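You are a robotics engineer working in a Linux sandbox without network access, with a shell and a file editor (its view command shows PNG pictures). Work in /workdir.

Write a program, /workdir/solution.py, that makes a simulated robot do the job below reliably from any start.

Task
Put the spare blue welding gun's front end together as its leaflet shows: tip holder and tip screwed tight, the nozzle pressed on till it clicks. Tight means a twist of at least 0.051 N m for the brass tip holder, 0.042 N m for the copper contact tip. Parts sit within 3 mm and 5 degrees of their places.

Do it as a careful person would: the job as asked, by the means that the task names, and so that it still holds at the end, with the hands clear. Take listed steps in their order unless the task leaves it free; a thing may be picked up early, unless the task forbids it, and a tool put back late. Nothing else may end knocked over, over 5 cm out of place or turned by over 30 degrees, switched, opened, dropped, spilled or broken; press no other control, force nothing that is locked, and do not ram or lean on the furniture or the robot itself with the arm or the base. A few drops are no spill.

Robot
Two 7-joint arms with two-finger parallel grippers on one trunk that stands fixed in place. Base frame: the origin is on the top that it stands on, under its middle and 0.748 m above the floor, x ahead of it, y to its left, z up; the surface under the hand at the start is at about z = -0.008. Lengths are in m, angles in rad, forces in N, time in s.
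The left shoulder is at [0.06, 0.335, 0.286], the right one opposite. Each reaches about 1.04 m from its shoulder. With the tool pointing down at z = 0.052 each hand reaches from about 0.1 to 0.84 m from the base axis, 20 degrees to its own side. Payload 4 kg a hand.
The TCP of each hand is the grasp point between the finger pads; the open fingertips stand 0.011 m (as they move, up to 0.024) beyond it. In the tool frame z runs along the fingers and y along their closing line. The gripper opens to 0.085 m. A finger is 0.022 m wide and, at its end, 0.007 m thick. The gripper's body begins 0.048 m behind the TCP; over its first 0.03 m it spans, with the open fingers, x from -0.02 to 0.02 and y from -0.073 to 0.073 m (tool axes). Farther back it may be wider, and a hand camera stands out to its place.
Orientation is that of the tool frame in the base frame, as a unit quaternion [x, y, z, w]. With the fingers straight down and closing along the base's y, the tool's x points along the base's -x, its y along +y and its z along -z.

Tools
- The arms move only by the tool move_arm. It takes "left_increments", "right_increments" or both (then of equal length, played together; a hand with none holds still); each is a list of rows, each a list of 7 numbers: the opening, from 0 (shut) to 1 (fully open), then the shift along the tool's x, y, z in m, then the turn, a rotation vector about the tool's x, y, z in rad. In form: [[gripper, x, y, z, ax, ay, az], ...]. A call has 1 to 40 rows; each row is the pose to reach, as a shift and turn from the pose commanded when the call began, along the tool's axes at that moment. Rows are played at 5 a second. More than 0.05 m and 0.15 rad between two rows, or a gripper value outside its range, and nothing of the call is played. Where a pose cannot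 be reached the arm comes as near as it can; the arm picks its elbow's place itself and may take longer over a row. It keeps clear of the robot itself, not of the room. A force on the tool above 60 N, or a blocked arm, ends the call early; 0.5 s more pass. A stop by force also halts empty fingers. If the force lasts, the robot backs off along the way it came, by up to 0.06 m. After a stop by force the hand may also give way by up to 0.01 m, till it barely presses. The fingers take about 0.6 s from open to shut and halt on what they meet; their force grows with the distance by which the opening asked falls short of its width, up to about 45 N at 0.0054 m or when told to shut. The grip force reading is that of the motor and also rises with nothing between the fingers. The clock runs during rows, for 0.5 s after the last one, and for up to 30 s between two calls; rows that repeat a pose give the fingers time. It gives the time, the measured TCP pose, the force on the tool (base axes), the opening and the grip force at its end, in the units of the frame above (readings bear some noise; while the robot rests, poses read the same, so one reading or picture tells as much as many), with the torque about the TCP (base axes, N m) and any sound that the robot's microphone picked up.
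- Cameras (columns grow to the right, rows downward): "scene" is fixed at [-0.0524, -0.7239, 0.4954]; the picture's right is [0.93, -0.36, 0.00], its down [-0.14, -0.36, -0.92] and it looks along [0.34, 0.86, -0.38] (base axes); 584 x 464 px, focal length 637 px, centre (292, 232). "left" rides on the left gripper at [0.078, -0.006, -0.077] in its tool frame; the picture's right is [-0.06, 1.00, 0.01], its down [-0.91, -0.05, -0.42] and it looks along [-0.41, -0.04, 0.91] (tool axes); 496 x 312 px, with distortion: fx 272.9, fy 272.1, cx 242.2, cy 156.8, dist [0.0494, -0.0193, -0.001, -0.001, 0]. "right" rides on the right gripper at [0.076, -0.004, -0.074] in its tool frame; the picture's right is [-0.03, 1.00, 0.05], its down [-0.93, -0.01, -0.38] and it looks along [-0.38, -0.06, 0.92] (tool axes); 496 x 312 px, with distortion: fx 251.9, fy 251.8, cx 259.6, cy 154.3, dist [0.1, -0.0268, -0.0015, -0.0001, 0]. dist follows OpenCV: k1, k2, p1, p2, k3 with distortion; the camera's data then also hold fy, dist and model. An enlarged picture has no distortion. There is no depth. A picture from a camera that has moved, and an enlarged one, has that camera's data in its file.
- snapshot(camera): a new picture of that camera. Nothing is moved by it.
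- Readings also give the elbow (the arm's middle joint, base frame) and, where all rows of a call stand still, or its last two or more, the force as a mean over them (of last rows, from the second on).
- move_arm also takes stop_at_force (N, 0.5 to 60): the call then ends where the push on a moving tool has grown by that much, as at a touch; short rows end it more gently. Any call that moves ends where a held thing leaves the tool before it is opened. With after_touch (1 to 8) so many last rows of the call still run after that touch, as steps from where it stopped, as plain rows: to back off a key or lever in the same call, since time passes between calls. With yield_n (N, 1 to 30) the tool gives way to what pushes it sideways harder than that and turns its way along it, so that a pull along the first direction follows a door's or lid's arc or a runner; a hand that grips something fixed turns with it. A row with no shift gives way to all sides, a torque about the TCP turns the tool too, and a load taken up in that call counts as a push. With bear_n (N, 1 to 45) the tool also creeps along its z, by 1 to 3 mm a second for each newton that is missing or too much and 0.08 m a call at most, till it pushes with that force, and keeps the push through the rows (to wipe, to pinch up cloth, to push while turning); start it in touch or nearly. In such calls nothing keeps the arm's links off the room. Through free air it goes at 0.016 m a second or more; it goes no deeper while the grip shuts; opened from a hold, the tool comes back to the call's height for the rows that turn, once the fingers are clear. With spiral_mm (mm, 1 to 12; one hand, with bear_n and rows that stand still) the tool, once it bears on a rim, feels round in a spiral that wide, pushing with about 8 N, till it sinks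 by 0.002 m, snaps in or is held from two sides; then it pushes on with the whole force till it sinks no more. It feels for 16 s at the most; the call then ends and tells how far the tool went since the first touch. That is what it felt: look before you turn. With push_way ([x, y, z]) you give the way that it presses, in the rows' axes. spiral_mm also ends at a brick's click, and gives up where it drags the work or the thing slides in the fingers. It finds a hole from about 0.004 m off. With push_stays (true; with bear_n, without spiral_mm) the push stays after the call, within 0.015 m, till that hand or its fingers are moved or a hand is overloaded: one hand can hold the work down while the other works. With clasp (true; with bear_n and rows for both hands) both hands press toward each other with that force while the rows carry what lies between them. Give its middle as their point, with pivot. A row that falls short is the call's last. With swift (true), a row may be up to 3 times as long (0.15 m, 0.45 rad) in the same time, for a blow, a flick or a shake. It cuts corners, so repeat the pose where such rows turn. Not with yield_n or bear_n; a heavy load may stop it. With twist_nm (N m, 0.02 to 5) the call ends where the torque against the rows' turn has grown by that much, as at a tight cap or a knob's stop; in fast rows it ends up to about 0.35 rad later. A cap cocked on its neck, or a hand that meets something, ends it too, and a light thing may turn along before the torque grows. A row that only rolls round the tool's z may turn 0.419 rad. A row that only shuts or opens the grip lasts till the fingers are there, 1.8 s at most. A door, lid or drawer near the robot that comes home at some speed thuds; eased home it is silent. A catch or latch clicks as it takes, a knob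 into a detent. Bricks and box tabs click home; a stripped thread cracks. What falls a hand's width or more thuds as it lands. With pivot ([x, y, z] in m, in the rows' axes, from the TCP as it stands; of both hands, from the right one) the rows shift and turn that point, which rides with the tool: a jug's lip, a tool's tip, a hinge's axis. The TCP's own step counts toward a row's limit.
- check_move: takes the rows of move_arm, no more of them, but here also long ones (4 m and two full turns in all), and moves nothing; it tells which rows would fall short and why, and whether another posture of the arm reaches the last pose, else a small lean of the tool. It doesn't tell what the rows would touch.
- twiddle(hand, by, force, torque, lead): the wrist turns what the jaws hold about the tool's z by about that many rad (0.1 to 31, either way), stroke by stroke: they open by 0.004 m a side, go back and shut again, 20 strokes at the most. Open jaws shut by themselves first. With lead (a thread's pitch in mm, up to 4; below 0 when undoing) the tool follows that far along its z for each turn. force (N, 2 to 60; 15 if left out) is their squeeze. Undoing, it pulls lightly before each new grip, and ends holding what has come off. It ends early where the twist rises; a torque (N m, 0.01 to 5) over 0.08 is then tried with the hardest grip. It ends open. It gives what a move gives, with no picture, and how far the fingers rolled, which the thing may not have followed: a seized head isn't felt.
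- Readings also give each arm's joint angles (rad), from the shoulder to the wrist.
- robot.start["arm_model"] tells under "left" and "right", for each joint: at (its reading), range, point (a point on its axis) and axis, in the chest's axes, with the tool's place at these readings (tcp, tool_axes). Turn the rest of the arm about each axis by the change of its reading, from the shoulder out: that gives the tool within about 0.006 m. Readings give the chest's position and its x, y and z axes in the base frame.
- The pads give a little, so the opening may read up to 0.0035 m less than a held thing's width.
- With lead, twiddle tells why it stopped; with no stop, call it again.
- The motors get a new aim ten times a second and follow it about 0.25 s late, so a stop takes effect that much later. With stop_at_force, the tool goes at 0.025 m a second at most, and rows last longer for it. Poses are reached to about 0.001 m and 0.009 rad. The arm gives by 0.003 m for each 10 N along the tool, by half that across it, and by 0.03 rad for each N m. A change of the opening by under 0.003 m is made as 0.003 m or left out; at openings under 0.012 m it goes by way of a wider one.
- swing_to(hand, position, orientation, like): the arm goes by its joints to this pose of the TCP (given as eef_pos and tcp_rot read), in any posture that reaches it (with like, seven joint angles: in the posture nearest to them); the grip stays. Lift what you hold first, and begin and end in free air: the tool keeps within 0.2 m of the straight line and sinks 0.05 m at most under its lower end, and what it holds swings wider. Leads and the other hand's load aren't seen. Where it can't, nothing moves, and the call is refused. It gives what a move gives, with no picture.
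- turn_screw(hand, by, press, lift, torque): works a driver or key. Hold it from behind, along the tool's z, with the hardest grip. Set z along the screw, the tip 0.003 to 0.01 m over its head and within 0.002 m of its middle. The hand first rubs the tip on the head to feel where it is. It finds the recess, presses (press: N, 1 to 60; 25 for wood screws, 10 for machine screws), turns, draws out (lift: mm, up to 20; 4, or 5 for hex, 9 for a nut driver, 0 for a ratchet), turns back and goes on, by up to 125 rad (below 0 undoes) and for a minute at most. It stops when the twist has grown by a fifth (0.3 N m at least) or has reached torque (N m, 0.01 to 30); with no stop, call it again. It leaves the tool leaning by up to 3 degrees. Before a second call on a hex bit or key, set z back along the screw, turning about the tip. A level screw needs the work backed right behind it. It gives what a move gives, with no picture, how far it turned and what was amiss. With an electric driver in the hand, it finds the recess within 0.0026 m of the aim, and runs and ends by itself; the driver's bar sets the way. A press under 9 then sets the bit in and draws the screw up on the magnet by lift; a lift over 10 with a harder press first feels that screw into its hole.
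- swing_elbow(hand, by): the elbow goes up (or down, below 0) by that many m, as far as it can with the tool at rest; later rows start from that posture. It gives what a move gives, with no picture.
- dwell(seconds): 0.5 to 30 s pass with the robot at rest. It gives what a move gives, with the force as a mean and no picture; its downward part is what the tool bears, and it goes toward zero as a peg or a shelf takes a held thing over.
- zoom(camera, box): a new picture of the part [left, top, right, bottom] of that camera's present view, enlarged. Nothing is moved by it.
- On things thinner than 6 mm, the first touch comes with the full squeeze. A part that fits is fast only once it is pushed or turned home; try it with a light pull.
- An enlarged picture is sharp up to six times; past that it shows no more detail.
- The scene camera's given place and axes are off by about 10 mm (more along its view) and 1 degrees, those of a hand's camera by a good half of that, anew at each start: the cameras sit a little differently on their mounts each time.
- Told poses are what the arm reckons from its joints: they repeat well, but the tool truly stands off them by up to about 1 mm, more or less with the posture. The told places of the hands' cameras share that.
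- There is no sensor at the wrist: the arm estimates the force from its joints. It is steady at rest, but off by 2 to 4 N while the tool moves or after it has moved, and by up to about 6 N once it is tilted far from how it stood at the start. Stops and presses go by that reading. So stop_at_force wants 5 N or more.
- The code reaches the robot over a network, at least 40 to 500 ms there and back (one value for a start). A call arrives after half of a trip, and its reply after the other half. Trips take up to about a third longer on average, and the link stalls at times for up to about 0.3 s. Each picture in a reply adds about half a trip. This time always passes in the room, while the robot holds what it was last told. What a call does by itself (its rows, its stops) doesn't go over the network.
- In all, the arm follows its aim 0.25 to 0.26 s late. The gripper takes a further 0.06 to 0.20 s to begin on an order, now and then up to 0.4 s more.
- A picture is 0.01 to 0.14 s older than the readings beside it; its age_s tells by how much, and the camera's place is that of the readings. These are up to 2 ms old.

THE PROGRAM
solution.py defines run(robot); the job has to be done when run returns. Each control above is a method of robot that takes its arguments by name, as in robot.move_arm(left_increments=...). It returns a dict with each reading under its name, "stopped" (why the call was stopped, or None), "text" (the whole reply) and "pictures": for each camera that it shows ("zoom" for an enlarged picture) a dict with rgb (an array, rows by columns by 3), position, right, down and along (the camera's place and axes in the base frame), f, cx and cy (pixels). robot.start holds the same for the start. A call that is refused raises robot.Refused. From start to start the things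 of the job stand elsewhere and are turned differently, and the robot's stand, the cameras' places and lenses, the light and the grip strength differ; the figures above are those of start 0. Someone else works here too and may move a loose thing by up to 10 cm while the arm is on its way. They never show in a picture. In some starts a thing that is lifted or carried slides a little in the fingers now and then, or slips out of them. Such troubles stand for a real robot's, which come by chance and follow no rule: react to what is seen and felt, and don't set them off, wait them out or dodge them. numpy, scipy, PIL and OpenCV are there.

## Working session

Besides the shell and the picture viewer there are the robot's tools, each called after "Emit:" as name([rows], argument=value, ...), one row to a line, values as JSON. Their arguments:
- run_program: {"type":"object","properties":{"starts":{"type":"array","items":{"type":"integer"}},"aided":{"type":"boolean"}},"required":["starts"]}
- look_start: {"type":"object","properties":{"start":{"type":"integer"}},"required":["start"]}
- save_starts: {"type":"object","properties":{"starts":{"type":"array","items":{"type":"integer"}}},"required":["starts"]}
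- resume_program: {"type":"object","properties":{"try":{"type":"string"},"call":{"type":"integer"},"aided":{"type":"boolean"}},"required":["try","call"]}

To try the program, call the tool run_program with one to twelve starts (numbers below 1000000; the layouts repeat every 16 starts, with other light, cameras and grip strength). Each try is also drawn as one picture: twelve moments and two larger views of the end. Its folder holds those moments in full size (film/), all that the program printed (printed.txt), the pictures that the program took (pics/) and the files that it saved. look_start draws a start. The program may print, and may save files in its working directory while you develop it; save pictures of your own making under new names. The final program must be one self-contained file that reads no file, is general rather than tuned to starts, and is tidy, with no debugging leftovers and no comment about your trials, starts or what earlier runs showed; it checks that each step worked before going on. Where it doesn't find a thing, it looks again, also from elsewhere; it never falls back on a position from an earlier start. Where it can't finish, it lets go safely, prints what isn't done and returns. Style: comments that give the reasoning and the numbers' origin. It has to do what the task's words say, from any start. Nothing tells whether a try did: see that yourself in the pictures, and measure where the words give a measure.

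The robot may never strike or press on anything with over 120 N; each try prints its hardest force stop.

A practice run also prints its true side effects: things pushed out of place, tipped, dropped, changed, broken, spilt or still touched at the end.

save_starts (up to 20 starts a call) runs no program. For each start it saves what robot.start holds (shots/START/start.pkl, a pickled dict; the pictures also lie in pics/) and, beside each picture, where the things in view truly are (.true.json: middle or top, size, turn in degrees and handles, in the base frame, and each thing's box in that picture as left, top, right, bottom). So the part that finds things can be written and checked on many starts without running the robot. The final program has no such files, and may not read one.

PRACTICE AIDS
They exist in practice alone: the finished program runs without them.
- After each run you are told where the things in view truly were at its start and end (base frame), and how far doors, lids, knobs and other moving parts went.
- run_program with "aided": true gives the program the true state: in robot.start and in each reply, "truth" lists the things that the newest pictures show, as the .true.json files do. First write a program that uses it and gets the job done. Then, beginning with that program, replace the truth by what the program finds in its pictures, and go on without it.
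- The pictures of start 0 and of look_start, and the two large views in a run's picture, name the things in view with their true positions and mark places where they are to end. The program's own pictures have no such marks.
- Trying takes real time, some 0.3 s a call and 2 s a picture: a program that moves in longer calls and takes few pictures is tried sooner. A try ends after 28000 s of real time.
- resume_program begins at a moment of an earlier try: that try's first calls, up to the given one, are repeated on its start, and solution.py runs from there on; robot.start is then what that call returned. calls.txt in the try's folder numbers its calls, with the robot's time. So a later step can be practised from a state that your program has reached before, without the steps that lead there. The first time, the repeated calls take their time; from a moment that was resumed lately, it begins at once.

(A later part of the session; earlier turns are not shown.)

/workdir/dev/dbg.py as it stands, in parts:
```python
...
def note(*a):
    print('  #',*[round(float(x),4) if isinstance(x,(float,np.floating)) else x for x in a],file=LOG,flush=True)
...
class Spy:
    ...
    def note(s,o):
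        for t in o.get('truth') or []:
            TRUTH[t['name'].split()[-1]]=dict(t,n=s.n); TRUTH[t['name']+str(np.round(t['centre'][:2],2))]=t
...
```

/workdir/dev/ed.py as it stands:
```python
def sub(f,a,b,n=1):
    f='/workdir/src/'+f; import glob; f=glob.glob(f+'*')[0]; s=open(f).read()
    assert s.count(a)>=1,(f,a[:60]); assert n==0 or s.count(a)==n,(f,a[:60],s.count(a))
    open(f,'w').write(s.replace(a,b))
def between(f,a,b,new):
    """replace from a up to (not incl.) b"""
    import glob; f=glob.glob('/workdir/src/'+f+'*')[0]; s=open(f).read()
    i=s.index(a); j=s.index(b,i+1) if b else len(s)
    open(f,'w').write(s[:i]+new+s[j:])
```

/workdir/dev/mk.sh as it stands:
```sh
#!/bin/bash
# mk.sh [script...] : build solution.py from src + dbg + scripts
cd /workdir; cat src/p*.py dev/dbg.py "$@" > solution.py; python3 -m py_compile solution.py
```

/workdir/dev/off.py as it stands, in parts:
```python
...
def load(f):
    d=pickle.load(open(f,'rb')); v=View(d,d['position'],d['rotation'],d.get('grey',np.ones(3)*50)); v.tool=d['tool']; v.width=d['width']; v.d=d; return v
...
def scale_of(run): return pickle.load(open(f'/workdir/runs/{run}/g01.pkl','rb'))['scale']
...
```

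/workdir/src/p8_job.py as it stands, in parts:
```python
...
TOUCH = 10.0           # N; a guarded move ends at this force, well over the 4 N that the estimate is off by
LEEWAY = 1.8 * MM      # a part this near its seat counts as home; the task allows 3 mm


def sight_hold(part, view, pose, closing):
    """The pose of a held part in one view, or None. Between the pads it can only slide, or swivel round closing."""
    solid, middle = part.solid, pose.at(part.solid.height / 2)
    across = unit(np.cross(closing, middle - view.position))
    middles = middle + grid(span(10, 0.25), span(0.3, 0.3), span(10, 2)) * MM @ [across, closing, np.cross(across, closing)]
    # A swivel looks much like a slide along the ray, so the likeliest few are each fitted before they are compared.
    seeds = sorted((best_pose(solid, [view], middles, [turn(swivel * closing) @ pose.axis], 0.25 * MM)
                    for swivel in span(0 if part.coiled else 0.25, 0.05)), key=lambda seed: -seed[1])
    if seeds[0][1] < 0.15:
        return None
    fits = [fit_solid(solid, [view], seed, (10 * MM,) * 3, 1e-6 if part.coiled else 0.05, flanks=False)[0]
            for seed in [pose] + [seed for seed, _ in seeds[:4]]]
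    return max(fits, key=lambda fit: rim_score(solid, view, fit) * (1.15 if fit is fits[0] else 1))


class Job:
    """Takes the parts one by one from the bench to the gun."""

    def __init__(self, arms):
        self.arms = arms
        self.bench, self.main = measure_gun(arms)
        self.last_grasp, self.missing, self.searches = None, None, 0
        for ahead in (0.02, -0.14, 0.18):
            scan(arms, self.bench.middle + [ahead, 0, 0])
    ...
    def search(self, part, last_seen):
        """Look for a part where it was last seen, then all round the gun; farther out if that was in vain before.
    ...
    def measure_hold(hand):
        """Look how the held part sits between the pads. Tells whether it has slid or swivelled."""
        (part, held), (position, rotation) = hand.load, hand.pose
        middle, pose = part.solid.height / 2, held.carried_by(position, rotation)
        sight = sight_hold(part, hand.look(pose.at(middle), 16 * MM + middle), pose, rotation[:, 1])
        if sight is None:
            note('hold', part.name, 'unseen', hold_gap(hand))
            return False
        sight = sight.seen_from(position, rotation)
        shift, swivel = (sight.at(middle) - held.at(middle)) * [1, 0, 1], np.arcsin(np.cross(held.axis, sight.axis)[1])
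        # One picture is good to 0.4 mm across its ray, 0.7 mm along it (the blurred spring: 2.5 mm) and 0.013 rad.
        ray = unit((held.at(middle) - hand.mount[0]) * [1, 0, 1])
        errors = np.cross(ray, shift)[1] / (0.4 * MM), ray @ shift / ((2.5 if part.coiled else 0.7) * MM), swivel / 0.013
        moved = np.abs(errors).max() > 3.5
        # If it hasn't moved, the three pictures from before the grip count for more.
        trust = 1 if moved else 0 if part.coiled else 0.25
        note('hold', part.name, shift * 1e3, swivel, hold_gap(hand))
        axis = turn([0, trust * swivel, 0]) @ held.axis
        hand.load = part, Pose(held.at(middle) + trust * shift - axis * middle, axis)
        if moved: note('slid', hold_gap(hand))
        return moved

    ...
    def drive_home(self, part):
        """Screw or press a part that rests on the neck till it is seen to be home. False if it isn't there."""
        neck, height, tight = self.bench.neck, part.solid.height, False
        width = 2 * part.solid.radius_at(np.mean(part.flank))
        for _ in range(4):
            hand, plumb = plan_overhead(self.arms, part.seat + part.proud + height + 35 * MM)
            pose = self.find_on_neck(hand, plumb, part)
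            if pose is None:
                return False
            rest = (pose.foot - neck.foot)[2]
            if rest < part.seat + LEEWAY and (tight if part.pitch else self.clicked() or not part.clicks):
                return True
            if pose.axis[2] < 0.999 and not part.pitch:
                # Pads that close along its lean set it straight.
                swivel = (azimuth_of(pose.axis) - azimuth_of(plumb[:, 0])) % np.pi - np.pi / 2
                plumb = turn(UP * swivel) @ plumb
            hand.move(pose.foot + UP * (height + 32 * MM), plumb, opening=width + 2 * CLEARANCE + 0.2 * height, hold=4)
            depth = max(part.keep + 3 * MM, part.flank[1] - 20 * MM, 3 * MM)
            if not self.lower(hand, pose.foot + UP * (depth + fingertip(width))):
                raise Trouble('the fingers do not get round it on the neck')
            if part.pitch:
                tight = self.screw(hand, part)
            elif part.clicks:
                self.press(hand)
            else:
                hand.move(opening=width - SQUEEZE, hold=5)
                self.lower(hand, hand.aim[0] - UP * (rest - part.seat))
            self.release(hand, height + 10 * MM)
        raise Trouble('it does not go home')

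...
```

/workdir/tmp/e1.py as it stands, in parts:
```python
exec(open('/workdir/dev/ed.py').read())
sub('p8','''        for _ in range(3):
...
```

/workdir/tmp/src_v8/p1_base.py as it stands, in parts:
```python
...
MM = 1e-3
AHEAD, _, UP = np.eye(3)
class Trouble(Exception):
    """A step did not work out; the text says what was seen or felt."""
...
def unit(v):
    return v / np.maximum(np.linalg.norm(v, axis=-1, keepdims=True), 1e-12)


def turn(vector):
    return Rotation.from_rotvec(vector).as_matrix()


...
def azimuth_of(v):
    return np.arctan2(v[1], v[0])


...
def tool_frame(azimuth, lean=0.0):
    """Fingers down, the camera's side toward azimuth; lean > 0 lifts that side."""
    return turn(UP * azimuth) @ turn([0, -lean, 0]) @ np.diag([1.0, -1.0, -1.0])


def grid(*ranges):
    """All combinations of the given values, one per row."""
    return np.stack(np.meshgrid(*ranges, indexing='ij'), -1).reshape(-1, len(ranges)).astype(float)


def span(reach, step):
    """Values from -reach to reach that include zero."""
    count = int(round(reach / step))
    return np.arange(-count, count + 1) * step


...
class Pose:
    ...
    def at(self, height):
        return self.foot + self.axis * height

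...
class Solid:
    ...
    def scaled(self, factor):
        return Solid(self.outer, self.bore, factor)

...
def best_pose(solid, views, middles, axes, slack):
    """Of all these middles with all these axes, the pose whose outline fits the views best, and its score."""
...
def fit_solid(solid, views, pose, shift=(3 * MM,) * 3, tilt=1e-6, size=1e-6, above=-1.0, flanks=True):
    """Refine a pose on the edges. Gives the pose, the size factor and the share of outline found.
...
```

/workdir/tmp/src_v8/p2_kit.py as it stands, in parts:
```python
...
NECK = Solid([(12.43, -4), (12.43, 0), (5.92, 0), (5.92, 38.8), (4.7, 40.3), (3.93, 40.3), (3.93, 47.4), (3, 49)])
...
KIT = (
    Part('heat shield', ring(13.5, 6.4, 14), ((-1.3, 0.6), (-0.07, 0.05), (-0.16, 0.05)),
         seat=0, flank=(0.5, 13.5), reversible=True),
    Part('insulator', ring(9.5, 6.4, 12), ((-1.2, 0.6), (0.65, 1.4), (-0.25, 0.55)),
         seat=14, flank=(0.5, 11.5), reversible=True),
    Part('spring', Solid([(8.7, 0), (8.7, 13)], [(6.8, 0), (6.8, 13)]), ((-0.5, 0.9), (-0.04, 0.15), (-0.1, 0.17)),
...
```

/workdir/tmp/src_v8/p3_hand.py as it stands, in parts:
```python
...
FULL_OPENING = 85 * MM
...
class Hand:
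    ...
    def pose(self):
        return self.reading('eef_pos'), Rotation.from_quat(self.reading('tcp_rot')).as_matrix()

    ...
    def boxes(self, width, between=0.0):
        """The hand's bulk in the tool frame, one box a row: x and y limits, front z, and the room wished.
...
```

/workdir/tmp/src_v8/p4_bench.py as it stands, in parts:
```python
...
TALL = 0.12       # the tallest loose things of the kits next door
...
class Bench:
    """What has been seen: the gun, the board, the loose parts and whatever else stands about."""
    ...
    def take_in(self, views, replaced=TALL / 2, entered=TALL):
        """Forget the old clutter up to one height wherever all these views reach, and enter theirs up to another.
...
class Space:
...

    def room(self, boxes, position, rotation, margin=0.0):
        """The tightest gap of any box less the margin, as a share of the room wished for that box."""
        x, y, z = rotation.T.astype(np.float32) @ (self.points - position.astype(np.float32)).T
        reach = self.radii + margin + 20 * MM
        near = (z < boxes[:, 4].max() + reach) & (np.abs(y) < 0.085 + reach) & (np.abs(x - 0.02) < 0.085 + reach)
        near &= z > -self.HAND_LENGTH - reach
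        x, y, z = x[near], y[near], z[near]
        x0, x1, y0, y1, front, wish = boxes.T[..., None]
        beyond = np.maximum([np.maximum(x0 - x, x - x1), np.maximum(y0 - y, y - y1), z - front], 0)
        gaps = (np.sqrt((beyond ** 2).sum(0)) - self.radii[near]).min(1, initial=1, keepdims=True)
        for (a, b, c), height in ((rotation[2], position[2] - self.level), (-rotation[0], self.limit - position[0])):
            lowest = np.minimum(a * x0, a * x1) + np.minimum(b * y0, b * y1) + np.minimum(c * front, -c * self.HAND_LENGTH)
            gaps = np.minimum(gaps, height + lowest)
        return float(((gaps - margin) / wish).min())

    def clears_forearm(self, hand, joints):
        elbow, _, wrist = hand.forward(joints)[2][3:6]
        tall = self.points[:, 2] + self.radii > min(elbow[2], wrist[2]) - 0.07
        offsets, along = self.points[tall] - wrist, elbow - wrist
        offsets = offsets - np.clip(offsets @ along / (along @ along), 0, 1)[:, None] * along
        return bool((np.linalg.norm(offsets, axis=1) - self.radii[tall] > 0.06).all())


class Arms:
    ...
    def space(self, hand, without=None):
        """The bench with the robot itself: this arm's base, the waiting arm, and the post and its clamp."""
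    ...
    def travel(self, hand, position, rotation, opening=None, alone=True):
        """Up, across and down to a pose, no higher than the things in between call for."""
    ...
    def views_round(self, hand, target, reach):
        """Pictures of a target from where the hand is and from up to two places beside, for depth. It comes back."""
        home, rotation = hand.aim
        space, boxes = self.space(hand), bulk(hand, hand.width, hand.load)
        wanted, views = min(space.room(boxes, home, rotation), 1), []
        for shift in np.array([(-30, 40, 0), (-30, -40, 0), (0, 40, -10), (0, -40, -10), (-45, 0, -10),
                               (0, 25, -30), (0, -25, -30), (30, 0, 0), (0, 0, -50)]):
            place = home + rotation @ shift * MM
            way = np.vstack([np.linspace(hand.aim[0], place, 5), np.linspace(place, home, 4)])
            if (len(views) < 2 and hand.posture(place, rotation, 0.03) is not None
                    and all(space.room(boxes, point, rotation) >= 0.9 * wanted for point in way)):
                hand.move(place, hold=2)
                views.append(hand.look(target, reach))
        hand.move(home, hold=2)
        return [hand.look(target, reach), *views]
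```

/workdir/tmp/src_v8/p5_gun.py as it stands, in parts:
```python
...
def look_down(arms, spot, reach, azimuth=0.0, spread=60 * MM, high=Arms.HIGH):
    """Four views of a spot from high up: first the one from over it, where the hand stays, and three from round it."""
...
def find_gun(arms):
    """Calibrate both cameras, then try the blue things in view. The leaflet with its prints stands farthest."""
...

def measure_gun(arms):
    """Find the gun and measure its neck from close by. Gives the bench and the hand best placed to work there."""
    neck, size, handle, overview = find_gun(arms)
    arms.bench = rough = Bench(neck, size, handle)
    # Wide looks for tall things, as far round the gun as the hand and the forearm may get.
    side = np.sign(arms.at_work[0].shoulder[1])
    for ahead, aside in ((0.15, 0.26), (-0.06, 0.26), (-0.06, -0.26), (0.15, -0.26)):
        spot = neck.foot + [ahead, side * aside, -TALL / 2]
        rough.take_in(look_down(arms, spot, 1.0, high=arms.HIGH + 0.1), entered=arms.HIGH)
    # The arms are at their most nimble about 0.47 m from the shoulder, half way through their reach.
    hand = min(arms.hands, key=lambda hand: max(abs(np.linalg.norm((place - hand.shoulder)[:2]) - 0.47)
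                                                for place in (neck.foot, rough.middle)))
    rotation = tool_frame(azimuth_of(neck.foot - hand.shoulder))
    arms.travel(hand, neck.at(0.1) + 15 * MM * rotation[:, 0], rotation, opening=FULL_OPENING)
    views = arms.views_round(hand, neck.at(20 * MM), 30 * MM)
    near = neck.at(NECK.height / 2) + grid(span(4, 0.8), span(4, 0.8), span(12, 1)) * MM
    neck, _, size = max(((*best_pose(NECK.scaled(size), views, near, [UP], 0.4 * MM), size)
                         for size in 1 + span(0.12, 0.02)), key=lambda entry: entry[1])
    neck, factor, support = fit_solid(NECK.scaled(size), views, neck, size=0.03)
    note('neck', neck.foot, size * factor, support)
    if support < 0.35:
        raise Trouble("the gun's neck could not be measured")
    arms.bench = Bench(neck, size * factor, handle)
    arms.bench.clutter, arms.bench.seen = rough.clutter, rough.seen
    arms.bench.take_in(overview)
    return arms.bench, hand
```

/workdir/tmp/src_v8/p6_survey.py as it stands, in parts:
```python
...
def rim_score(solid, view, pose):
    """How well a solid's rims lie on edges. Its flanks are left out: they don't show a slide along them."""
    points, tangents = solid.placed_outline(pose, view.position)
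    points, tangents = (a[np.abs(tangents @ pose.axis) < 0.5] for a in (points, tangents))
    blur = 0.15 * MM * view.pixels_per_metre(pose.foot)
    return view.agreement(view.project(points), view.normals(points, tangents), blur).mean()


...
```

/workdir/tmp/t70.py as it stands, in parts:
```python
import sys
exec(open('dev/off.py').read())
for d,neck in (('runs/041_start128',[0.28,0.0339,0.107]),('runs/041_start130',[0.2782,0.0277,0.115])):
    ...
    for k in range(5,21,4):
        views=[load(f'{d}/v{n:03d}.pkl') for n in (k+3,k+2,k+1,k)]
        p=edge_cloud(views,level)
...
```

```bash
cd /workdir && grep -B9 -A3 "TROUBLE tip holder the fingers" runs/041_start133/log.txt | cut -c1-190; grep "#" runs/041_start133/log.txt | sed -n '/TROUBLE tip holder the fingers/,/grasp tip holder/p' | grep "confirm tip holder\|TROUBLE" | cut -c1-170; echo; grep -v zoom runs/041_start135/log.txt | sed -n '/grasp spring/,/on neck spring/p' | grep -v "views_round\|travel<" | cut -c1-180;  grep "#" runs/041_start135/log.txt | sed -n '/on neck spring/,/grasp spring/p' | grep spring | head -5 | cut -c1-180
```

```text
  # pegs 1.0341 [ 0.4 -0.4  0. ]
  # fitted gap [-0.3 -0.5  1.1] tilt 97
  # grasp tip holder right cost 4.5286 room 0.7154 w 0.0193 0.0273 az -1.0026 lean 0.0 mid [ 6.342 -0.    20.506] False
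  # plan 8 True 3.6783
256 423.5 move_ r pick_up<fit  [232.6, 128.5, 85.1] F [0.6, 1.8, -0.2] w 26.8  
257 426.7 move_ r pick_up<fit {'stop_at_force': 10.0} [231.9, 128.7, 35.0] F [0.4, 0.0, 1.2] w 26.8  
258 428.6 move_ r pick_up<fit  [231.9, 128.7, 35.1] F [0.3, 0.0, 1.2] w 14.9  
259 430.4 move_ r pick_up<fit  [231.9, 128.7, 35.1] F [0.3, -0.1, 1.2] w 26.8  
260 431.7 move_ r pick_up<fit  [232.1, 128.2, 85.5] F [0.5, 1.7, -2.1] w 26.8  
  # TROUBLE tip holder the fingers did not close on it
261 434.3 swing r travel<look_down  [267.6, 189.7, 212.9] F [-0.3, -0.5, -2.5] w 26.8  
262 437.0 swing r travel<look_down  [280.8, 192.4, 360.4] F [-1.9, 1.3, -1.7] w 26.8  
263 437.9 move_ r travel<look_down  [280.7, 192.4, 359.9] F [-2.2, 1.2, -1.7] w 26.8  
  # TROUBLE tip holder the fingers did not close on it
  # confirm tip holder 0 0.2552 0.9784 0.2853 [0.2762 0.0651 0.0165] [-0.2156 -0.9678 -0.13  ] gap [0.2 0.1 3.5] tilt 97
  # confirm tip holder 0 0.1972 0.7593 0.24 [ 0.2201 -0.0139 -0.0017] [-0.2032  0.8635 -0.4616] gap [-55.9 -78.9 -14.7] tilt 97
  # confirm tip holder 0 0.2585 0.9336 0.3444 [0.2764 0.065  0.0166] [-0.2156 -0.9678 -0.13  ] gap [ 0.4 -0.   3.6] tilt 97
  # confirm tip holder 0 0.1825 0.7821 0.2474 [ 0.2204 -0.0164 -0.0043] [-0.1918  0.9728 -0.13  ] gap [-55.6 -81.4 -17.3] tilt 97
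  # confirm tip holder 0 0.133 0.6982 0.4734 [-0.047   0.0428 -0.0024] [-0.7594  0.6375 -0.13  ] gap [-323.   -22.2  -15.4] tilt 97
  # confirm tip holder 0 0.1288 0.9091 0.2696 [0.4119 0.0072 0.0017] [ 0.2656 -0.4816 -0.8352] gap [135.9 -57.8 -11.3] tilt 97
  # confirm tip holder 0 0.1306 0.6675 0.0917 [ 0.293  -0.0323  0.0023] [-0. -0. -1.] gap [ 17.  -97.3 -10.7] tilt 97
  # confirm tip holder 0 0.1396 0.908 0.4827 [ 0.127  -0.365  -0.0034] [ 0.8423 -0.0554 -0.5362] gap [-149.  -430.   -16.4] tilt 97
  # confirm tip holder 0 0.2186 0.7895 0.4624 [ 0.3059 -0.2306  0.0179] [ 0.9891  0.0693 -0.13  ] gap [  29.9 -295.6    4.9] tilt 97
  # confirm tip holder 0 0.1321 0.7922 0.1068 [ 0.2808 -0.239   0.0196] [-0.9644 -0.2303 -0.13  ] gap [   4.8 -304.     6.6] tilt 97
  # confirm tip holder 0 0.3076 0.5999 0.4245 [0.1952 0.3843 0.0109] [-0.0344  0.9909 -0.13  ] gap [-80.8 319.3  -2.1] tilt 97
  # confirm tip holder 0 0.0766 0.9332 0.038 [ 0.1118  0.4941 -0.0041] [-0.7992 -0.5868 -0.13  ] gap [-164.2  429.1  -17.1] tilt 97
  # confirm tip holder 0 0.2346 0.9225 0.3343 [ 0.4192 -0.0766  0.0025] [0. 0. 1.] gap [ 143.2 -141.6  -10.5] tilt 97
  # confirm tip holder 0 0.2008 1.0 0.2927 [ 0.4273 -0.149   0.0073] [0.1489 0.1489 0.9776] gap [ 151.3 -214.    -5.7] tilt 97
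  # confirm tip holder 0 0.1654 0.9229 0.2509 [ 0.4096  0.0142 -0.0012] [-0.0826  0.4059 -0.9102] gap [133.6 -50.8 -14.2] tilt 97
  # confirm tip holder 0 0.0648 0.798 0.1391 [ 0.3116 -0.218   0.0058] [-0. -0. -1.] gap [  35.6 -283.    -7.2] tilt 97
  # confirm tip holder 0 0.2719 0.5843 0.4348 [0.195  0.3849 0.0144] [-0.0344  0.9909 -0.13  ] gap [-81.  319.9   1.4] tilt 97
  # confirm tip holder 0 0.1711 0.9591 0.1517 [0.0747 0.4369 0.0019] [ 0.5605 -0.7633 -0.3213] gap [-201.3  371.9  -11.1] tilt 97
  # confirm tip holder 0 0.1294 0.9886 0.1225 [0.0758 0.4048 0.0033] [-0.9844  0.129   0.1195] gap [-200.2  339.8   -9.7] tilt 97
  # confirm tip holder 0 0.1529 0.942 0.1179 [ 0.0599  0.4361 -0.0016] [ 0.8352 -0.05   -0.5476] gap [-216.1  371.1  -14.6] tilt 97
  # confirm tip holder 0 0.089 0.9165 0.1117 [ 0.4679  0.5643 -0.0085] [ 0.5446 -0.807  -0.2283] gap [191.9 499.3 -21.5] tilt 97
  # TROUBLE tip holder it is nowhere to be seen
  # confirm tip holder 0 0.5054 1.0 0.3321 [0.2764 0.0647 0.014 ] [-0.2397 -0.9621 -0.13  ] gap [ 0.4 -0.3  1. ] tilt 97

  # grasp spring left cost 0.5017 room 0.9758 w 0.0183 0.0263 az 0.5236 lean 0.0 mid [ 0.  0. 18.] True
  # plan 5 True 1.1757
  # measure spring 0.5066 [-1.6 -1.  -3.9] [0.0498 0.0499 0.9975] gap [ 0.2  0.5 -0.5] tilt 0
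  # pegs 0.0444 [7.6 4.  0. ]
  # fitted gap [ 0.4  0.5 -0.2] tilt 0
  # grasp spring left cost 0.6219 room 0.9741 w 0.0183 0.0263 az 0.4902 lean 0.0 mid [-4. -0. 19.] True
  # plan 6 True 0.8824
201 314.6 move_ l pick_up<fit  [342.9, -32.5, 84.5] F [-1.3, -1.2, 2.2] w 26.9  
202 317.6 move_ l pick_up<fit {'stop_at_force': 10.0} [342.8, -33.0, 34.8] F [-3.9, 0.1, 3.7] w 26.9  
203 319.5 move_ l pick_up<fit  [342.8, -33.1, 34.9] F [-3.9, 0.2, 3.8] w 18.9  
204 321.1 move_ l pick_up<fit  [343.6, -32.8, 56.7] F [-0.1, -0.4, -0.1] w 18.9  
  # neck 0.5679 0.5887 [ 0.4 -0.   0. ] [0.0793 0.0112 0.0151]
  # hold spring [-7.637  -0.      5.9189] 0.0 toolgap [0.9 0.3 0.6] tilt 4
  # slid toolgap [-6.8  0.3  6.5] tilt 4
215 335.0 move_ l put_on_neck<fit  [257.2, 36.8, 209.4] F [-2.7, 1.3, 1.6] w 18.9  
  # hold spring [-0.5251 -0.      0.7581] 0.0 toolgap [-7.1 -0.8  6.9] tilt 4
217 337.3 move_ l lower<put_on_neck {'stop_at_force': 10.0} [257.5, 36.5, 190.4] F [-1.1, -0.3, 0.6] w 18.1 stopped in row 8 (left hand): the force on the tool changed by as much a
  # lowered spring short 14.6199 gap [-3.2  6.7 -8.4] tilt 11
218 339.2 move_ l release<put_on_neck  [257.5, 37.6, 190.4] F [-1.4, -1.5, 0.7] w 28.3  
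219 340.8 move_ l release<put_on_neck  [257.0, 36.8, 221.1] F [-0.9, -1.1, -0.3] w 28.3  
222 344.2 move_ l find_on_neck<drive_home  [252.9, 45.0, 221.0] F [-0.7, -1.1, 2.2] w 50.4  
  # on neck spring 0.1471 -0.0906 excess -5.3574 [ 0.0499 -0.0998  0.9938] gap [-143.8  -26.5  142.6] tilt 0
  # grasp spring left cost 0.4499 room 0.9925 w 0.0183 0.0263 az -0.7854 lean 0.0 mid [ 0.  0. 18.] True
  # plan 7 True 0.7615
  # measure spring 0.4812 [-1.  -0.6 -3. ] [0. 0. 1.] gap [ 1.2  0.1 -0.6] tilt 0
  # fitted gap [ 1.2 -0.  -0.2] tilt 0
  # grasp spring left cost 0.6 room 0.8596 w 0.0183 0.0263 az -0.7154 lean 0.0 mid [ 4. -0. 19.] True
  # plan 8 True 0.9168
323 486.8 move_ l pick_up<fit  [394.5, 72.3, 70.7] F [-0.3, 0.4, 1.4] w 26.5  
324 489.8 move_ l pick_up<fit {'stop_at_force': 10.0} [394.3, 72.7, 20.6] F [-1.7, -0.3, 3.5] w 26.5  
325 491.9 move_ l pick_up<fit  [394.3, 72.7, 20.7] F [-1.7, -0.3, 3.9] w 18.9  
326 493.5 move_ l pick_up<fit  [394.4, 72.5, 43.0] F [-0.7, 0.7, 0.7] w 18.9  
  # neck 0.5787 0.7193 [ 0.4 -0.   0. ] [ 0.1128 -0.1064  0.1435]
  # hold spring [-1.1486 -0.      0.9746] -0.0 toolgap [ 1.2 -0.1 -0.4] tilt 0
337 504.4 move_ l put_on_neck<fit  [250.5, 48.8, 203.1] F [-2.5, -0.6, 1.4] w 18.5  
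  # hold spring [ 4.7306  0.     -4.3539] 0.0 toolgap [ 0.8 -0.1 -0.2] tilt 0
339 507.3 move_ l lower<put_on_neck {'stop_at_force': 10.0} [250.5, 48.6, 168.8] F [-2.1, -1.1, 2.1] w 18.1  
  # lowered spring short -0.2312 gap [ 0.4 -0.8 -0.1] tilt 0
340 509.3 move_ l release<put_on_neck  [250.5, 48.6, 168.8] F [-1.9, -1.1, 2.3] w 28.3  
341 510.8 move_ l release<put_on_neck  [250.9, 48.4, 205.2] F [-1.2, -0.3, -0.1] w 28.3  
344 514.0 move_ l find_on_neck<drive_home  [252.7, 45.6, 221.2] F [-1.1, -0.5, 0.5] w 50.4  
  # on neck spring 0.4465 0.0696 excess -0.6 [0. 0. 1.] gap [ 1.  -0.3  0.4] tilt 0
  # on neck spring 0.1471 -0.0906 excess -5.3574 [ 0.0499 -0.0998  0.9938] gap [-143.8  -26.5  142.6] tilt 0
  # confirm spring 0 0.2049 0.9523 1.0 [ 0.2204 -0.0137  0.0129] [ 0.9483 -0.1166 -0.2952] gap [-175.6  -83.7   10.9] tilt 0
  # confirm spring 0 0.3454 0.9996 1.0 [ 0.281   0.0142 -0.0025] [-0.9849  0.0878  0.1493] gap [-115.   -55.8   -4.5] tilt 0
  # confirm spring 0 0.2412 0.9927 1.0 [ 0.2908  0.2061 -0.0025] [0.0332 0.9548 0.2955] gap [-105.2  136.1   -4.5] tilt 0
  # confirm spring 0 0.2058 0.9327 0.4106 [ 0.2715 -0.0359  0.0034] [0.294  0.0998 0.9506] gap [-124.5 -105.9    1.4] tilt 0
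```

```bash
cd /workdir && grep -h -B1 "# slid" runs/02[789]_*/log.txt runs/03[0-5]_*/log.txt runs/041_*/log.txt | grep -v "^--" | paste - - | sed -E 's/ +/ /g; s/# hold //; s/# slid toolgap/->/' | cut -c1-150; echo; grep -h "# hold spring" runs/02[789]_*/log.txt runs/03[0-5]_*/log.txt runs/041_*/log.txt | python3 -c "
import sys,re,numpy as np
R=[]
for l in sys.stdin:
    a=[np.array(x.split(),float) for x in re.findall(r'\[([^\]]*)\]',l)]
    if len(a)==2:
        e=a[0]+a[1]; ray=np.array([-.65,0,.76]); R.append((e@ray,np.cross(ray,e)[1]))
R=np.array(R); print(len(R),np.sort(R[:,0]).round(1)); print(np.sort(R[:,1]).round(1))"
```

```text
 diffuser [ 0.1334 -0. -2.7179] 0.0056 toolgap [0.3 1. 2.2] tilt 1	 -> [ 0.5 1. -0.6] tilt 1
 contact tip [-1.6149 0. 1.9035] 0.0016 toolgap [ 0. 0.1 -1.6] tilt 0	 -> [-1.6 0.1 0.3] tilt 0
 spring [-4.7864 -0. 3.9606] 0.0 toolgap [ 3.4 0.4 -0.8] tilt 0	 -> [-1.4 0.4 3.2] tilt 0
 spring [-5.7814 0. 7.1043] -0.0 toolgap [-1.6 -0.3 6.2] tilt 9	 -> [-7.4 -0.3 13.3] tilt 9
 nozzle [ 0.2822 0. 13.3087] -0.01 toolgap [ 0.5 -0.4 -15.3] tilt 0	 -> [ 0.8 -0.4 -1.9] tilt 0
 nozzle [-1.366 0. 3.0827] -0.0099 toolgap [ 1.5 0.1 -1.3] tilt 0	 -> [0.1 0.1 1.8] tilt 0
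 spring [-7.5074 -0. 9.6384] -0.0 toolgap [ 1.3 -0.1 -1.2] tilt 0	 -> [-6.2 -0.1 8.4] tilt 0
 tip holder [0.4118 0. 0.8848] -0.0549 toolgap [-0.5 -0.5 -0.8] tilt 3	 -> [-0.1 -0.5 0.1] tilt 3
 tip holder [ 0.2089 -0. 0.376 ] -0.076 toolgap [ 0.7 -0.3 -1.2] tilt 4	 -> [ 0.9 -0.3 -0.8] tilt 4
 nozzle [ 1.8143 -0. -1.8863] -0.0141 toolgap [-0.8 0.7 -1.2] tilt 0	 -> [ 1. 0.7 -3.1] tilt 0
 diffuser [-0.9323 -0. -2.0123] 0.0207 toolgap [ 0.9 -1.1 1.4] tilt 1	 -> [-0.1 -1.1 -0.6] tilt 1
 nozzle [-0.1744 0. 2.9953] -0.0001 toolgap [ 0.6 -1.2 -4.2] tilt 0	 -> [ 0.4 -1.2 -1.2] tilt 0
 heat shield [-0.5796 -0. -1.7916] -0.0035 toolgap [ 1.3 -0.5 1.3] tilt 0	 -> [ 0.8 -0.5 -0.5] tilt 0
 insulator [ 3.3112 -0. 1.9426] -0.028 toolgap [-3. -0.1 -2.5] tilt 2	 -> [ 0.3 -0.1 -0.6] tilt 2
 nozzle [2.4309 0. 5.8938] -0.1383 toolgap [ 0.5 -0.1 0.2] tilt 0	 -> [ 2.9 -0.1 6.1] tilt 0
 nozzle [-2.9846 0. -2.5362] 0.1241 toolgap [ 3.1 -0.4 3.7] tilt 8	 -> [ 0.1 -0.4 1.1] tilt 8
 spring [-6.894 -0. 8.6792] 0.0 toolgap [-264.7 -119.1 -103.1] tilt 0	 -> [-271.6 -119.1 -94.4] tilt 0
 contact tip [ 2.1915 -0. -2.4936] -0.0272 toolgap [ 0.8 0.4 -1.1] tilt 0	 -> [ 3. 0.4 -3.6] tilt 0
 contact tip [ 2.3283 -0. -1.6756] -0.0327 toolgap [ 1.4 -0.1 -4. ] tilt 0	 -> [ 3.7 -0.1 -5.7] tilt 0
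 contact tip [-2.8145 -0. 3.4963] 0.02 toolgap [ 3.9 0.1 -5.9] tilt 2	 -> [ 1. 0.1 -2.4] tilt 2
 tip holder [ 1.4255 0. -0.022 ] -0.0557 toolgap [-1.2 0.5 -0.1] tilt 3	 -> [ 0.3 0.5 -0.1] tilt 3
 spring [-8.5557 0. 10.5976] 0.0 toolgap [ 0.5 -0.4 -1.5] tilt 0	 -> [-8. -0.4 9.1] tilt 0
 diffuser [ 5.523 -0. 1.65 ] -0.2022 toolgap [ 2.2 0.1 -6.4] tilt 90	 -> [ 7.7 0.1 -4.8] tilt 90
 diffuser [ 0.8569 -0. 0.3451] -0.061 toolgap [ 6.1 0.1 -5. ] tilt 90	 -> [ 7. 0.1 -4.6] tilt 90
 diffuser [-2.3924 -0. 2.5977] 0.0005 toolgap [ 7.5 -0.1 -4.1] tilt 90	 -> [ 5.1 -0.1 -1.5] tilt 90
 diffuser [-0.016 -0. 3.7149] -0.3087 toolgap [ 2.8 0.4 -8.4] tilt 90	 -> [ 2.7 0.4 -4.7] tilt 90
 diffuser [-8.1453 -0. 10.1042] -0.0928 toolgap [ 3.1 -0. -4.4] tilt 90	 -> [-5.1 -0. 5.7] tilt 90
 diffuser [-3.019 0. 4.7179] 0.0946 toolgap [-5.5 -0.2 5.6] tilt 90	 -> [-8.6 -0.2 10.3] tilt 90
 nozzle [-1.3001 0. 2.5911] 0.0167 toolgap [-0.1 -0.7 -1.8] tilt 0	 -> [-1.4 -0.7 0.8] tilt 0
 nozzle [ 1.2788 0. -2.5514] -0.0187 toolgap [-0.9 -0.8 1.6] tilt 1	 -> [ 0.4 -0.8 -0.9] tilt 1
 tip holder [-0.8375 -0. 2.8229] -0.001 toolgap [ 0.9 -0.3 -4. ] tilt 1	 -> [ 0.1 -0.3 -1.2] tilt 1
 diffuser [ 3.0485 -0. -2.0396] -0.2301 toolgap [ 2. -0. -5.3] tilt 90	 -> [ 5. -0. -7.3] tilt 90
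 diffuser [-0.7684 -0. 3.3565] -0.15 toolgap [ 5.3 -0.2 -7.2] tilt 91	 -> [ 4.6 -0.2 -3.9] tilt 91
 diffuser [ 4.9566 -0. -4.7256] -0.007 toolgap [ 4.6 0.5 -4. ] tilt 90	 -> [ 9.5 0.5 -8.7] tilt 90
 diffuser [ 0.372 -0. 2.9053] 0.021 toolgap [ 9.2 -0.2 -8.4] tilt 91	 -> [ 9.6 -0.2 -5.5] tilt 91
 heat shield [-2.1153 -0. 2.6155] 0.0009 toolgap [ 1.6 0.1 -2.4] tilt 0	 -> [-0.5 0.1 0.2] tilt 0
 insulator [-2.4481 -0. 2.0815] -0.0008 toolgap [ 1.4 0.1 -1.3] tilt 0	 -> [-1. 0.1 0.8] tilt 0
 diffuser [ 3.9819 0. -2.4374] 0.0046 toolgap [-3. 0.2 0.9] tilt 1	 -> [ 0.9 0.2 -1.5] tilt 1
 spring [-7.637 -0. 5.9189] 0.0 toolgap [0.9 0.3 0.6] tilt 4	 -> [-6.8 0.3 6.5] tilt 4
 spring [-6.204 -0. 6.9067] -0.0 toolgap [ 1. -0.3 0.4] tilt 0	 -> [-5.2 -0.3 7.3] tilt 0
 contact tip [ 0.6819 -0. 1.8736] -0.0245 toolgap [-0.2 0. -3.4] tilt 0	 -> [ 0.5 0. -1.5] tilt 0
 nozzle [-0.5018 -0. 3.2706] -0.002 toolgap [ 0.5 0.1 -5.4] tilt 0	 -> [-0. 0.1 -2.2] tilt 0

117 [-7.100e+00 -2.100e+00 -1.500e+00 -1.200e+00 -5.000e-01 -5.000e-01
 -3.000e-01 -1.000e-01 -0.000e+00  1.000e-01  3.000e-01  3.000e-01
  3.000e-01  3.000e-01  4.000e-01  4.000e-01  4.000e-01  4.000e-01
  6.000e-01  6.000e-01  6.000e-01  6.000e-01  7.000e-01  8.000e-01
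  8.000e-01  9.000e-01  9.000e-01  9.000e-01  1.000e+00  1.000e+00
  1.000e+00  1.100e+00  1.200e+00  1.200e+00  1.400e+00  1.400e+00
  1.400e+00  1.500e+00  1.500e+00  1.700e+00  1.700e+00  1.700e+00
  1.800e+00  1.800e+00  1.800e+00  1.900e+00  1.900e+00  2.000e+00
  2.000e+00  2.000e+00  2.100e+00  2.100e+00  2.100e+00  2.200e+00
  2.200e+00  2.300e+00  2.400e+00  2.500e+00  2.500e+00  2.600e+00
  2.600e+00  2.600e+00  2.700e+00  2.700e+00  2.700e+00  2.700e+00
  2.700e+00  2.700e+00  2.700e+00  2.800e+00  2.900e+00  2.900e+00
  3.200e+00  3.200e+00  3.300e+00  3.300e+00  3.300e+00  3.500e+00
  3.500e+00  3.600e+00  3.600e+00  3.600e+00  3.700e+00  3.700e+00
  3.800e+00  3.900e+00  3.900e+00  4.000e+00  4.100e+00  4.100e+00
  4.300e+00  4.500e+00  4.500e+00  4.600e+00  5.100e+00  5.100e+00
  5.200e+00  5.200e+00  5.400e+00  8.000e+00  8.900e+00  9.300e+00
  9.900e+00  1.040e+01  1.080e+01  1.150e+01  1.220e+01  1.280e+01
  1.390e+01  1.430e+01  1.490e+01  1.510e+01  6.720e+01  6.890e+01
  9.210e+01  9.370e+01  1.048e+02]
[-2.815e+02 -2.761e+02 -2.689e+02 -2.680e+02 -2.678e+02 -1.300e+00
 -1.200e+00 -1.100e+00 -1.000e+00 -1.000e+00 -9.000e-01 -9.000e-01
 -8.000e-01 -8.000e-01 -8.000e-01 -8.000e-01 -7.000e-01 -7.000e-01
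 -6.000e-01 -5.000e-01 -5.000e-01 -5.000e-01 -4.000e-01 -4.000e-01
 -4.000e-01 -3.000e-01 -3.000e-01 -3.000e-01 -3.000e-01 -3.000e-01
 -3.000e-01 -3.000e-01 -2.000e-01 -2.000e-01 -2.000e-01 -2.000e-01
 -2.000e-01 -2.000e-01 -1.000e-01 -1.000e-01 -1.000e-01 -1.000e-01
 -1.000e-01 -1.000e-01 -1.000e-01 -1.000e-01 -1.000e-01 -1.000e-01
 -1.000e-01 -1.000e-01 -1.000e-01 -0.000e+00 -0.000e+00 -0.000e+00
 -0.000e+00  0.000e+00  0.000e+00  0.000e+00  0.000e+00  1.000e-01
  1.000e-01  1.000e-01  1.000e-01  1.000e-01  1.000e-01  1.000e-01
  1.000e-01  1.000e-01  1.000e-01  1.000e-01  1.000e-01  2.000e-01
  2.000e-01  2.000e-01  2.000e-01  3.000e-01  3.000e-01  3.000e-01
  3.000e-01  3.000e-01  4.000e-01  4.000e-01  4.000e-01  4.000e-01
  4.000e-01  5.000e-01  5.000e-01  5.000e-01  6.000e-01  6.000e-01
  6.000e-01  6.000e-01  7.000e-01  7.000e-01  7.000e-01  7.000e-01
  7.000e-01  7.000e-01  7.000e-01  7.000e-01  8.000e-01  8.000e-01
  9.000e-01  9.000e-01  9.000e-01  1.000e+00  1.000e+00  1.000e+00
  1.100e+00  1.100e+00  1.200e+00  1.200e+00  1.500e+00  2.000e+00
  2.300e+00  2.400e+00  3.000e+00]
```

```bash
cd /workdir && cat > tmp/t71.py <<'EOF'
import sys
exec(open('dev/off.py').read())
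from multiprocessing import Pool
cases=[]
for d in sorted(glob.glob('runs/02[789]_*')+glob.glob('runs/03[0-5]_*')+glob.glob('runs/041_*')):
    try: L=open(d+'/log.txt').read().split('\n')
    except: continue
    for a,b in zip(L,L[1:]):
        if '# hold spring' in b and 'unseen' not in b: cases.append((d,int(re.search(r'v(\d+)$',a.strip()).group(1))))
def one(c):
    d,n=c
    try: v=load(f'{d}/v{n:03d}.pkl')
    except: return None
    part=KIT[2].scaled(scale_of(d[5:])); solid=part.solid
    mid=v.d['target']; t=np.array(v.d['truth']['spring']['centre'])
    if np.linalg.norm(mid-t)>3*MM: return None
    closing=v.tool[1][:,1]; out=[]
    zs=span(10,.25)
    sc=np.array([best_pose(solid,[v],mid+UP*z*MM+span(.6,.3)[:,None]*MM*closing,[turn(s*closing)@UP for s in (0,)],sl*MM)[1] for sl in (.25,.5) for z in zs]).reshape(2,-1)
    return d[5:],n,[(zs[s.argmax()],round(s.max(),2),round(s[np.abs(zs)<=1.5].max(),2),round(s[np.abs(zs)>3].max(),2)) for s in sc],((mid-t)*1e3).round(1)
with Pool(8) as p: R=[r for r in p.map(one,cases) if r]
print(len(R))
for k in (0,1):
    A=np.array([r[2][k] for r in R]); print(np.sort(A[:,0])); print(np.percentile(A[:,1],[0,5,50]),np.sort(A[:,3]/A[:,2]).round(2)[-12:],np.median(A[:,3]/A[:,2]))
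EOF
nproc; python3 tmp/t71.py
```

```text
2
102
[-5.75 -5.   -4.75 -4.5  -4.25 -4.25 -4.25 -4.   -4.   -3.75 -3.25 -3.25 -3.   -2.5  -2.25 -2.25 -2.   -1.75 -1.75 -1.75 -1.5  -1.5  -1.5  -1.5  -1.25 -1.25 -1.25 -1.25
 -1.   -1.   -0.75 -0.75 -0.75 -0.75 -0.75 -0.75 -0.5  -0.5  -0.5  -0.5  -0.5  -0.5  -0.5  -0.5  -0.5  -0.5  -0.5  -0.5  -0.5  -0.25 -0.25 -0.25 -0.25 -0.25 -0.25 -0.25
 -0.25 -0.25 -0.25  0.    0.    0.    0.    0.    0.    0.    0.    0.    0.    0.    0.    0.    0.    0.25  0.25  0.25  0.25  0.25  0.25  0.25  0.25  0.25  0.25  0.5
  0.5   0.5   0.5   0.5   0.75  0.75  0.75  0.75  0.75  0.75  0.75  0.75  1.    1.25  1.25  1.25  2.25  2.5 ]
[0.26 0.29 0.38] [1.03 1.03 1.03 1.04 1.06 1.07 1.08 1.09 1.12 1.12 1.13 1.13] 0.8209706959706959
[-1.5  -1.25 -1.25 -1.25 -1.25 -1.   -1.   -1.   -1.   -1.   -0.75 -0.75 -0.75 -0.75 -0.75 -0.75 -0.5  -0.5  -0.5  -0.5  -0.5  -0.5  -0.5  -0.5  -0.5  -0.5  -0.5  -0.5
 -0.25 -0.25 -0.25 -0.25 -0.25 -0.25 -0.25 -0.25 -0.25 -0.25 -0.25 -0.25 -0.25 -0.25 -0.25 -0.25 -0.25 -0.25  0.    0.    0.    0.    0.    0.    0.    0.    0.    0.
  0.25  0.25  0.25  0.25  0.25  0.25  0.25  0.25  0.25  0.25  0.25  0.25  0.25  0.25  0.25  0.25  0.25  0.25  0.25  0.5   0.5   0.5   0.5   0.5   0.5   0.5   0.5   0.5
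  0.5   0.5   0.5   0.5   0.5   0.5   0.75  0.75  0.75  0.75  1.    1.    1.    1.    1.    1.25  1.25  2.  ]
[0.43   0.4705 0.61  ] [0.88 0.88 0.9  0.9  0.92 0.92 0.92 0.93 0.94 0.95 0.96 0.97] 0.7792998477929984
```

```bash
cd /workdir && cat > tmp/e2.py <<'EOF'
exec(open('/workdir/dev/ed.py').read())
between('p8','def sight_hold(','class Job:','''def sight_hold(part, view, pose, closing):
    """The pose of a held part in one view, or None. Between the pads it can only slide, or swivel round closing."""
    solid, middle = part.solid, pose.at(part.solid.height / 2)
    if part.coiled:
        # Its blurred outline tells nothing of its distance, so only a slide under its own weight is looked for.
        middles = middle + grid(span(10, 0.25), span(0.6, 0.3)) * MM @ [UP, closing]
        return best_pose(solid, [view], middles, [pose.axis], 0.5 * MM)[0]
    across = unit(np.cross(closing, middle - view.position))
    middles = middle + grid(span(10, 0.25), span(0.3, 0.3), span(10, 2)) * MM @ [across, closing, np.cross(across, closing)]
    # A swivel looks much like a slide along the ray, so the likeliest few are each fitted before they are compared.
    seeds = sorted((best_pose(solid, [view], middles, [turn(swivel * closing) @ pose.axis], 0.25 * MM)
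                    for swivel in span(0.25, 0.05)), key=lambda seed: -seed[1])
    if seeds[0][1] < 0.15:
        return None
    fits = [fit_solid(solid, [view], seed, (10 * MM,) * 3, 0.05, flanks=False)[0]
            for seed in [pose] + [seed for seed, _ in seeds[:4]]]
    return max(fits, key=lambda fit: rim_score(solid, view, fit) * (1.15 if fit is fits[0] else 1))


''')
sub('p8','''        # One picture is good to 0.4 mm across its ray, 0.7 mm along it (the blurred spring: 2.5 mm) and 0.013 rad.
''','''        # One picture is good to 0.4 mm across its ray, 1.4 mm along it and 0.013 rad.
''')
sub('p8','ray @ shift / ((2.5 if part.coiled else 0.7) * MM)','ray @ shift / (1.4 * MM)')
sub('p8','trust = 1 if moved else 0 if part.coiled else 0.25','trust = 1 if moved else 0.25')
sub('p8','''LEEWAY = 1.8 * MM      # a part this near its seat counts as home; the task allows 3 mm
''','')
sub('p8','''        for _ in range(4):
            hand, plumb = plan_overhead''','''        # The task allows 3 mm from the seat; all of that is granted only after two tries to get nearer.
        for leeway in (1.8 * MM, 1.8 * MM, 3 * MM, 3 * MM):
            hand, plumb = plan_overhead''')
sub('p8','part.seat + LEEWAY','part.seat + leeway')

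between('p4','    def room(self, boxes','    def clears_forearm','''    def _gaps(self, boxes, position, rotation, margin):
        """Which obstacles are near the hand, and the gap between each box and each of those."""
        x, y, z = rotation.T.astype(np.float32) @ (self.points - position.astype(np.float32)).T
        reach = self.radii + margin + 20 * MM
        near = (z < boxes[:, 4].max() + reach) & (np.abs(y) < 0.085 + reach) & (np.abs(x - 0.02) < 0.085 + reach)
        near &= z > -self.HAND_LENGTH - reach
        x, y, z = x[near], y[near], z[near]
        x0, x1, y0, y1, front, _ = boxes.T[..., None]
        beyond = np.maximum([np.maximum(x0 - x, x - x1), np.maximum(y0 - y, y - y1), z - front], 0)
        return near, np.sqrt((beyond ** 2).sum(0)) - self.radii[near]

    def room(self, boxes, position, rotation, margin=0.0):
        """The tightest gap of any box less the margin, as a share of the room wished for that box."""
        gaps = self._gaps(boxes, position, rotation, margin)[1].min(1, initial=1)
        x0, x1, y0, y1, front, wish = boxes.T
        for (a, b, c), height in ((rotation[2], position[2] - self.level), (-rotation[0], self.limit - position[0])):
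            lowest = np.minimum(a * x0, a * x1) + np.minimum(b * y0, b * y1) + np.minimum(c * front, -c * self.HAND_LENGTH)
            gaps = np.minimum(gaps, height + lowest)
        return float(((gaps - margin) / wish).min())

    def disprove(self, boxes, position, rotation):
        """The hand is at this pose and touches nothing, so the obstacles that reach into it aren't there."""
        near, gaps = self._gaps(boxes, position, rotation, 0.0)
        false = np.flatnonzero(near)[gaps.min(0) < 0]
        self.points, self.radii = np.delete(self.points, false, 0), np.delete(self.radii, false)

''')
sub('p4','''        wanted, views = min(space.room(boxes, home, rotation), 1), []
''','''        space.disprove(boxes, home, rotation)
        wanted, views = min(space.room(boxes, home, rotation), 1) - 0.1, []
''')
sub('p4','>= 0.9 * wanted for','>= wanted for')

between('p5','def measure_gun(arms):',None,'''def measure_gun(arms):
    """Find the gun and measure its neck from close by. Gives the bench and the hand best placed to work there."""
    neck, size, handle, overview = find_gun(arms)
    arms.bench = rough = Bench(neck, size, handle)
    rough.take_in(overview, entered=0)
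    # Wide looks for tall things, as far round the gun as the hand and the forearm may get.
    side = np.sign(arms.at_work[0].shoulder[1])
    for ahead, aside in ((0.15, 0.26), (-0.06, 0.26), (-0.06, -0.26), (0.15, -0.26)):
        spot = neck.foot + [ahead, side * aside, -TALL / 2]
        rough.take_in(look_down(arms, spot, 1.0, high=arms.HIGH + 0.1), entered=arms.HIGH)
    # The arms are at their most nimble about 0.47 m from the shoulder, half way through their reach.
    hand = min(arms.hands, key=lambda hand: max(abs(np.linalg.norm((place - hand.shoulder)[:2]) - 0.47)
                                                for place in (neck.foot, rough.middle)))
    near = neck.at(NECK.height / 2) + grid(span(4, 0.8), span(4, 0.8), span(12, 1)) * MM
    for swivel in (0, 0.5, -0.5):
        rotation = tool_frame(azimuth_of(rough.neck.foot - hand.shoulder) + swivel)
        arms.travel(hand, rough.neck.at(0.1) + 15 * MM * rotation[:, 0], rotation, opening=FULL_OPENING)
        views = arms.views_round(hand, rough.neck.at(20 * MM), 30 * MM)
        neck, _, size = max(((*best_pose(NECK.scaled(size), views, near, [UP], 0.4 * MM), size)
                             for size in 1 + span(0.12, 0.02)), key=lambda entry: entry[1])
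        neck, factor, support = fit_solid(NECK.scaled(size), views, neck, size=0.03)
        note('neck', neck.foot, size * factor, support, len(views))
        # With fewer views, a smaller neck nearer by would look the same.
        if support > 0.35 and len(views) == 3:
            arms.bench = Bench(neck, size * factor, handle)
            arms.bench.clutter, arms.bench.seen = rough.clutter, rough.seen
            arms.bench.take_in(overview)
            return arms.bench, hand
    raise Trouble("the gun's neck could not be measured")
''')
EOF
python3 tmp/e2.py && dev/mk.sh; grep -n "TIGHT ROUTE" -B3 -A3 runs/041_start99/log.txt | cut -c1-170; grep -n "TIGHT ROUTE" -B2 -A3 runs/041_start141/log.txt | cut -c1-170;  grep -n "TIGHT ROUTE -[24]" -B2 -A2 runs/041_start134/log.txt | cut -c1-170
```

```text
240-206 383.0 swing l travel<withdraw  [235.8, 673.0, 420.4] F [-0.3, -0.5, -1.0] w 85.1  
241-207 384.2 move_ l travel<withdraw  [236.1, 672.9, 419.7] F [0.8, -0.4, 0.4] w 85.1  
242-208 386.3 move_ r travel<pick_up  [229.2, -673.8, 419.8] F [-0.3, 0.2, 1.5] w 28.5  
243:  # TIGHT ROUTE -9 0.4321 -9 1 1
244-209 387.9 move_ r travel<pick_up  [229.0, -673.6, 431.9] F [-1.9, 0.6, 0.2] w 28.5  
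245-210 390.6 swing r travel<pick_up  [345.2, -502.8, 413.6] F [-0.9, -0.6, 0.8] w 28.5  
246-211 393.3 swing r travel<pick_up  [348.1, -332.4, 402.5] F [0.1, -1.3, -0.2] w 28.5  
--
261-222 424.4 move_ r pick_up<fit {'stop_at_force': 10.0} [43.4, -111.1, 16.1] F [-2.0, 0.0, 3.7] w 28.5  {'DRIFT': (0.11, 0.4481, [2.531, 1.182, -0.351, 2.423, 1.255, 1.
262-223 426.8 move_ r pick_up<fit  [43.2, -110.9, 16.2] F [-2.3, 0.2, 4.0] w 20.0  {'DRIFT': (0.11, 0.449, [2.525, 1.178, -0.353, 2.417, 1.248, 1.126, 2.548])}
263-224 428.7 move_ r pick_up<fit  [42.8, -110.9, 38.5] F [-1.8, 0.4, 2.6] w 20.0  {'DRIFT': (0.11, 0.478, [2.522, 1.103, -0.367, 2.44, 1.199, 1.134, 2.601])}
264:  # TIGHT ROUTE -9 0.3984 -9 0.9841 -inf
265-225 433.2 move_ r travel<put_on_neck  [43.4, -111.5, 398.8] F [-1.7, 0.4, 1.9] w 20.0  
266-226 437.1 swing r travel<put_on_neck  [126.0, -161.2, 379.7] F [-2.0, -1.1, 1.8] w 20.0  
267-227 441.1 swing r travel<put_on_neck  [160.7, -194.0, 380.5] F [-0.9, -1.5, 0.5] w 20.0  
379-311 646.0 move_ l pick_up<fit  [166.2, 19.0, 25.9] F [-1.7, 0.5, 1.6] w 20.7  
380-312 647.7 move_ l pick_up<fit  [166.2, 19.2, 47.9] F [0.6, -0.5, 0.3] w 20.7  
381:  # TIGHT ROUTE -2.5396 0.3781 -9 1 -inf
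382-313 651.9 move_ l travel<put_on_neck  [166.5, 19.4, 378.8] F [-0.6, -0.7, -0.1] w 20.7  
383-314 654.8 swing l travel<put_on_neck  [186.3, 91.7, 330.2] F [-3.3, -0.4, 2.6] w 20.7  
384-315 657.8 swing l travel<put_on_neck  [213.7, 59.4, 377.6] F [-2.3, 0.4, 4.1] w 20.7  
138-128 197.9 move_ r look_down<scan  [94.7, 194.3, 359.6] F [1.0, -3.4, 0.0] w 85.1  
139-129 zoom r look_down<scan v46
140:  # TIGHT ROUTE -2.4661 0.45 -1.6489 -0.8172 1
141-130 200.8 move_ r travel<look_down  [94.6, 194.7, 449.6] F [0.2, -2.7, -0.7] w 85.1  
142-131 202.8 swing r travel<look_down  [357.3, 168.2, 449.5] F [-1.0, -3.7, 0.8] w 85.1  
--
322-272 zoom r confirm<scan v95
323-  # confirm spring 0 0.1351 1.0 1.0 [0.0539 0.2905 0.0101] [0.2417 0.9703 0.    ] gap [-341.1   82.5   11.1] tilt 0
324:  # TIGHT ROUTE -4.5392 0.45 -2.684 -1.8553 1
325-273 456.2 move_ r travel<withdraw  [96.0, 209.9, 450.2] F [-1.1, -3.3, 0.2] w 84.8  
326-274 458.6 swing r travel<withdraw  [393.3, 53.8, 460.1] F [-0.4, -3.1, 1.4] w 84.8  
```

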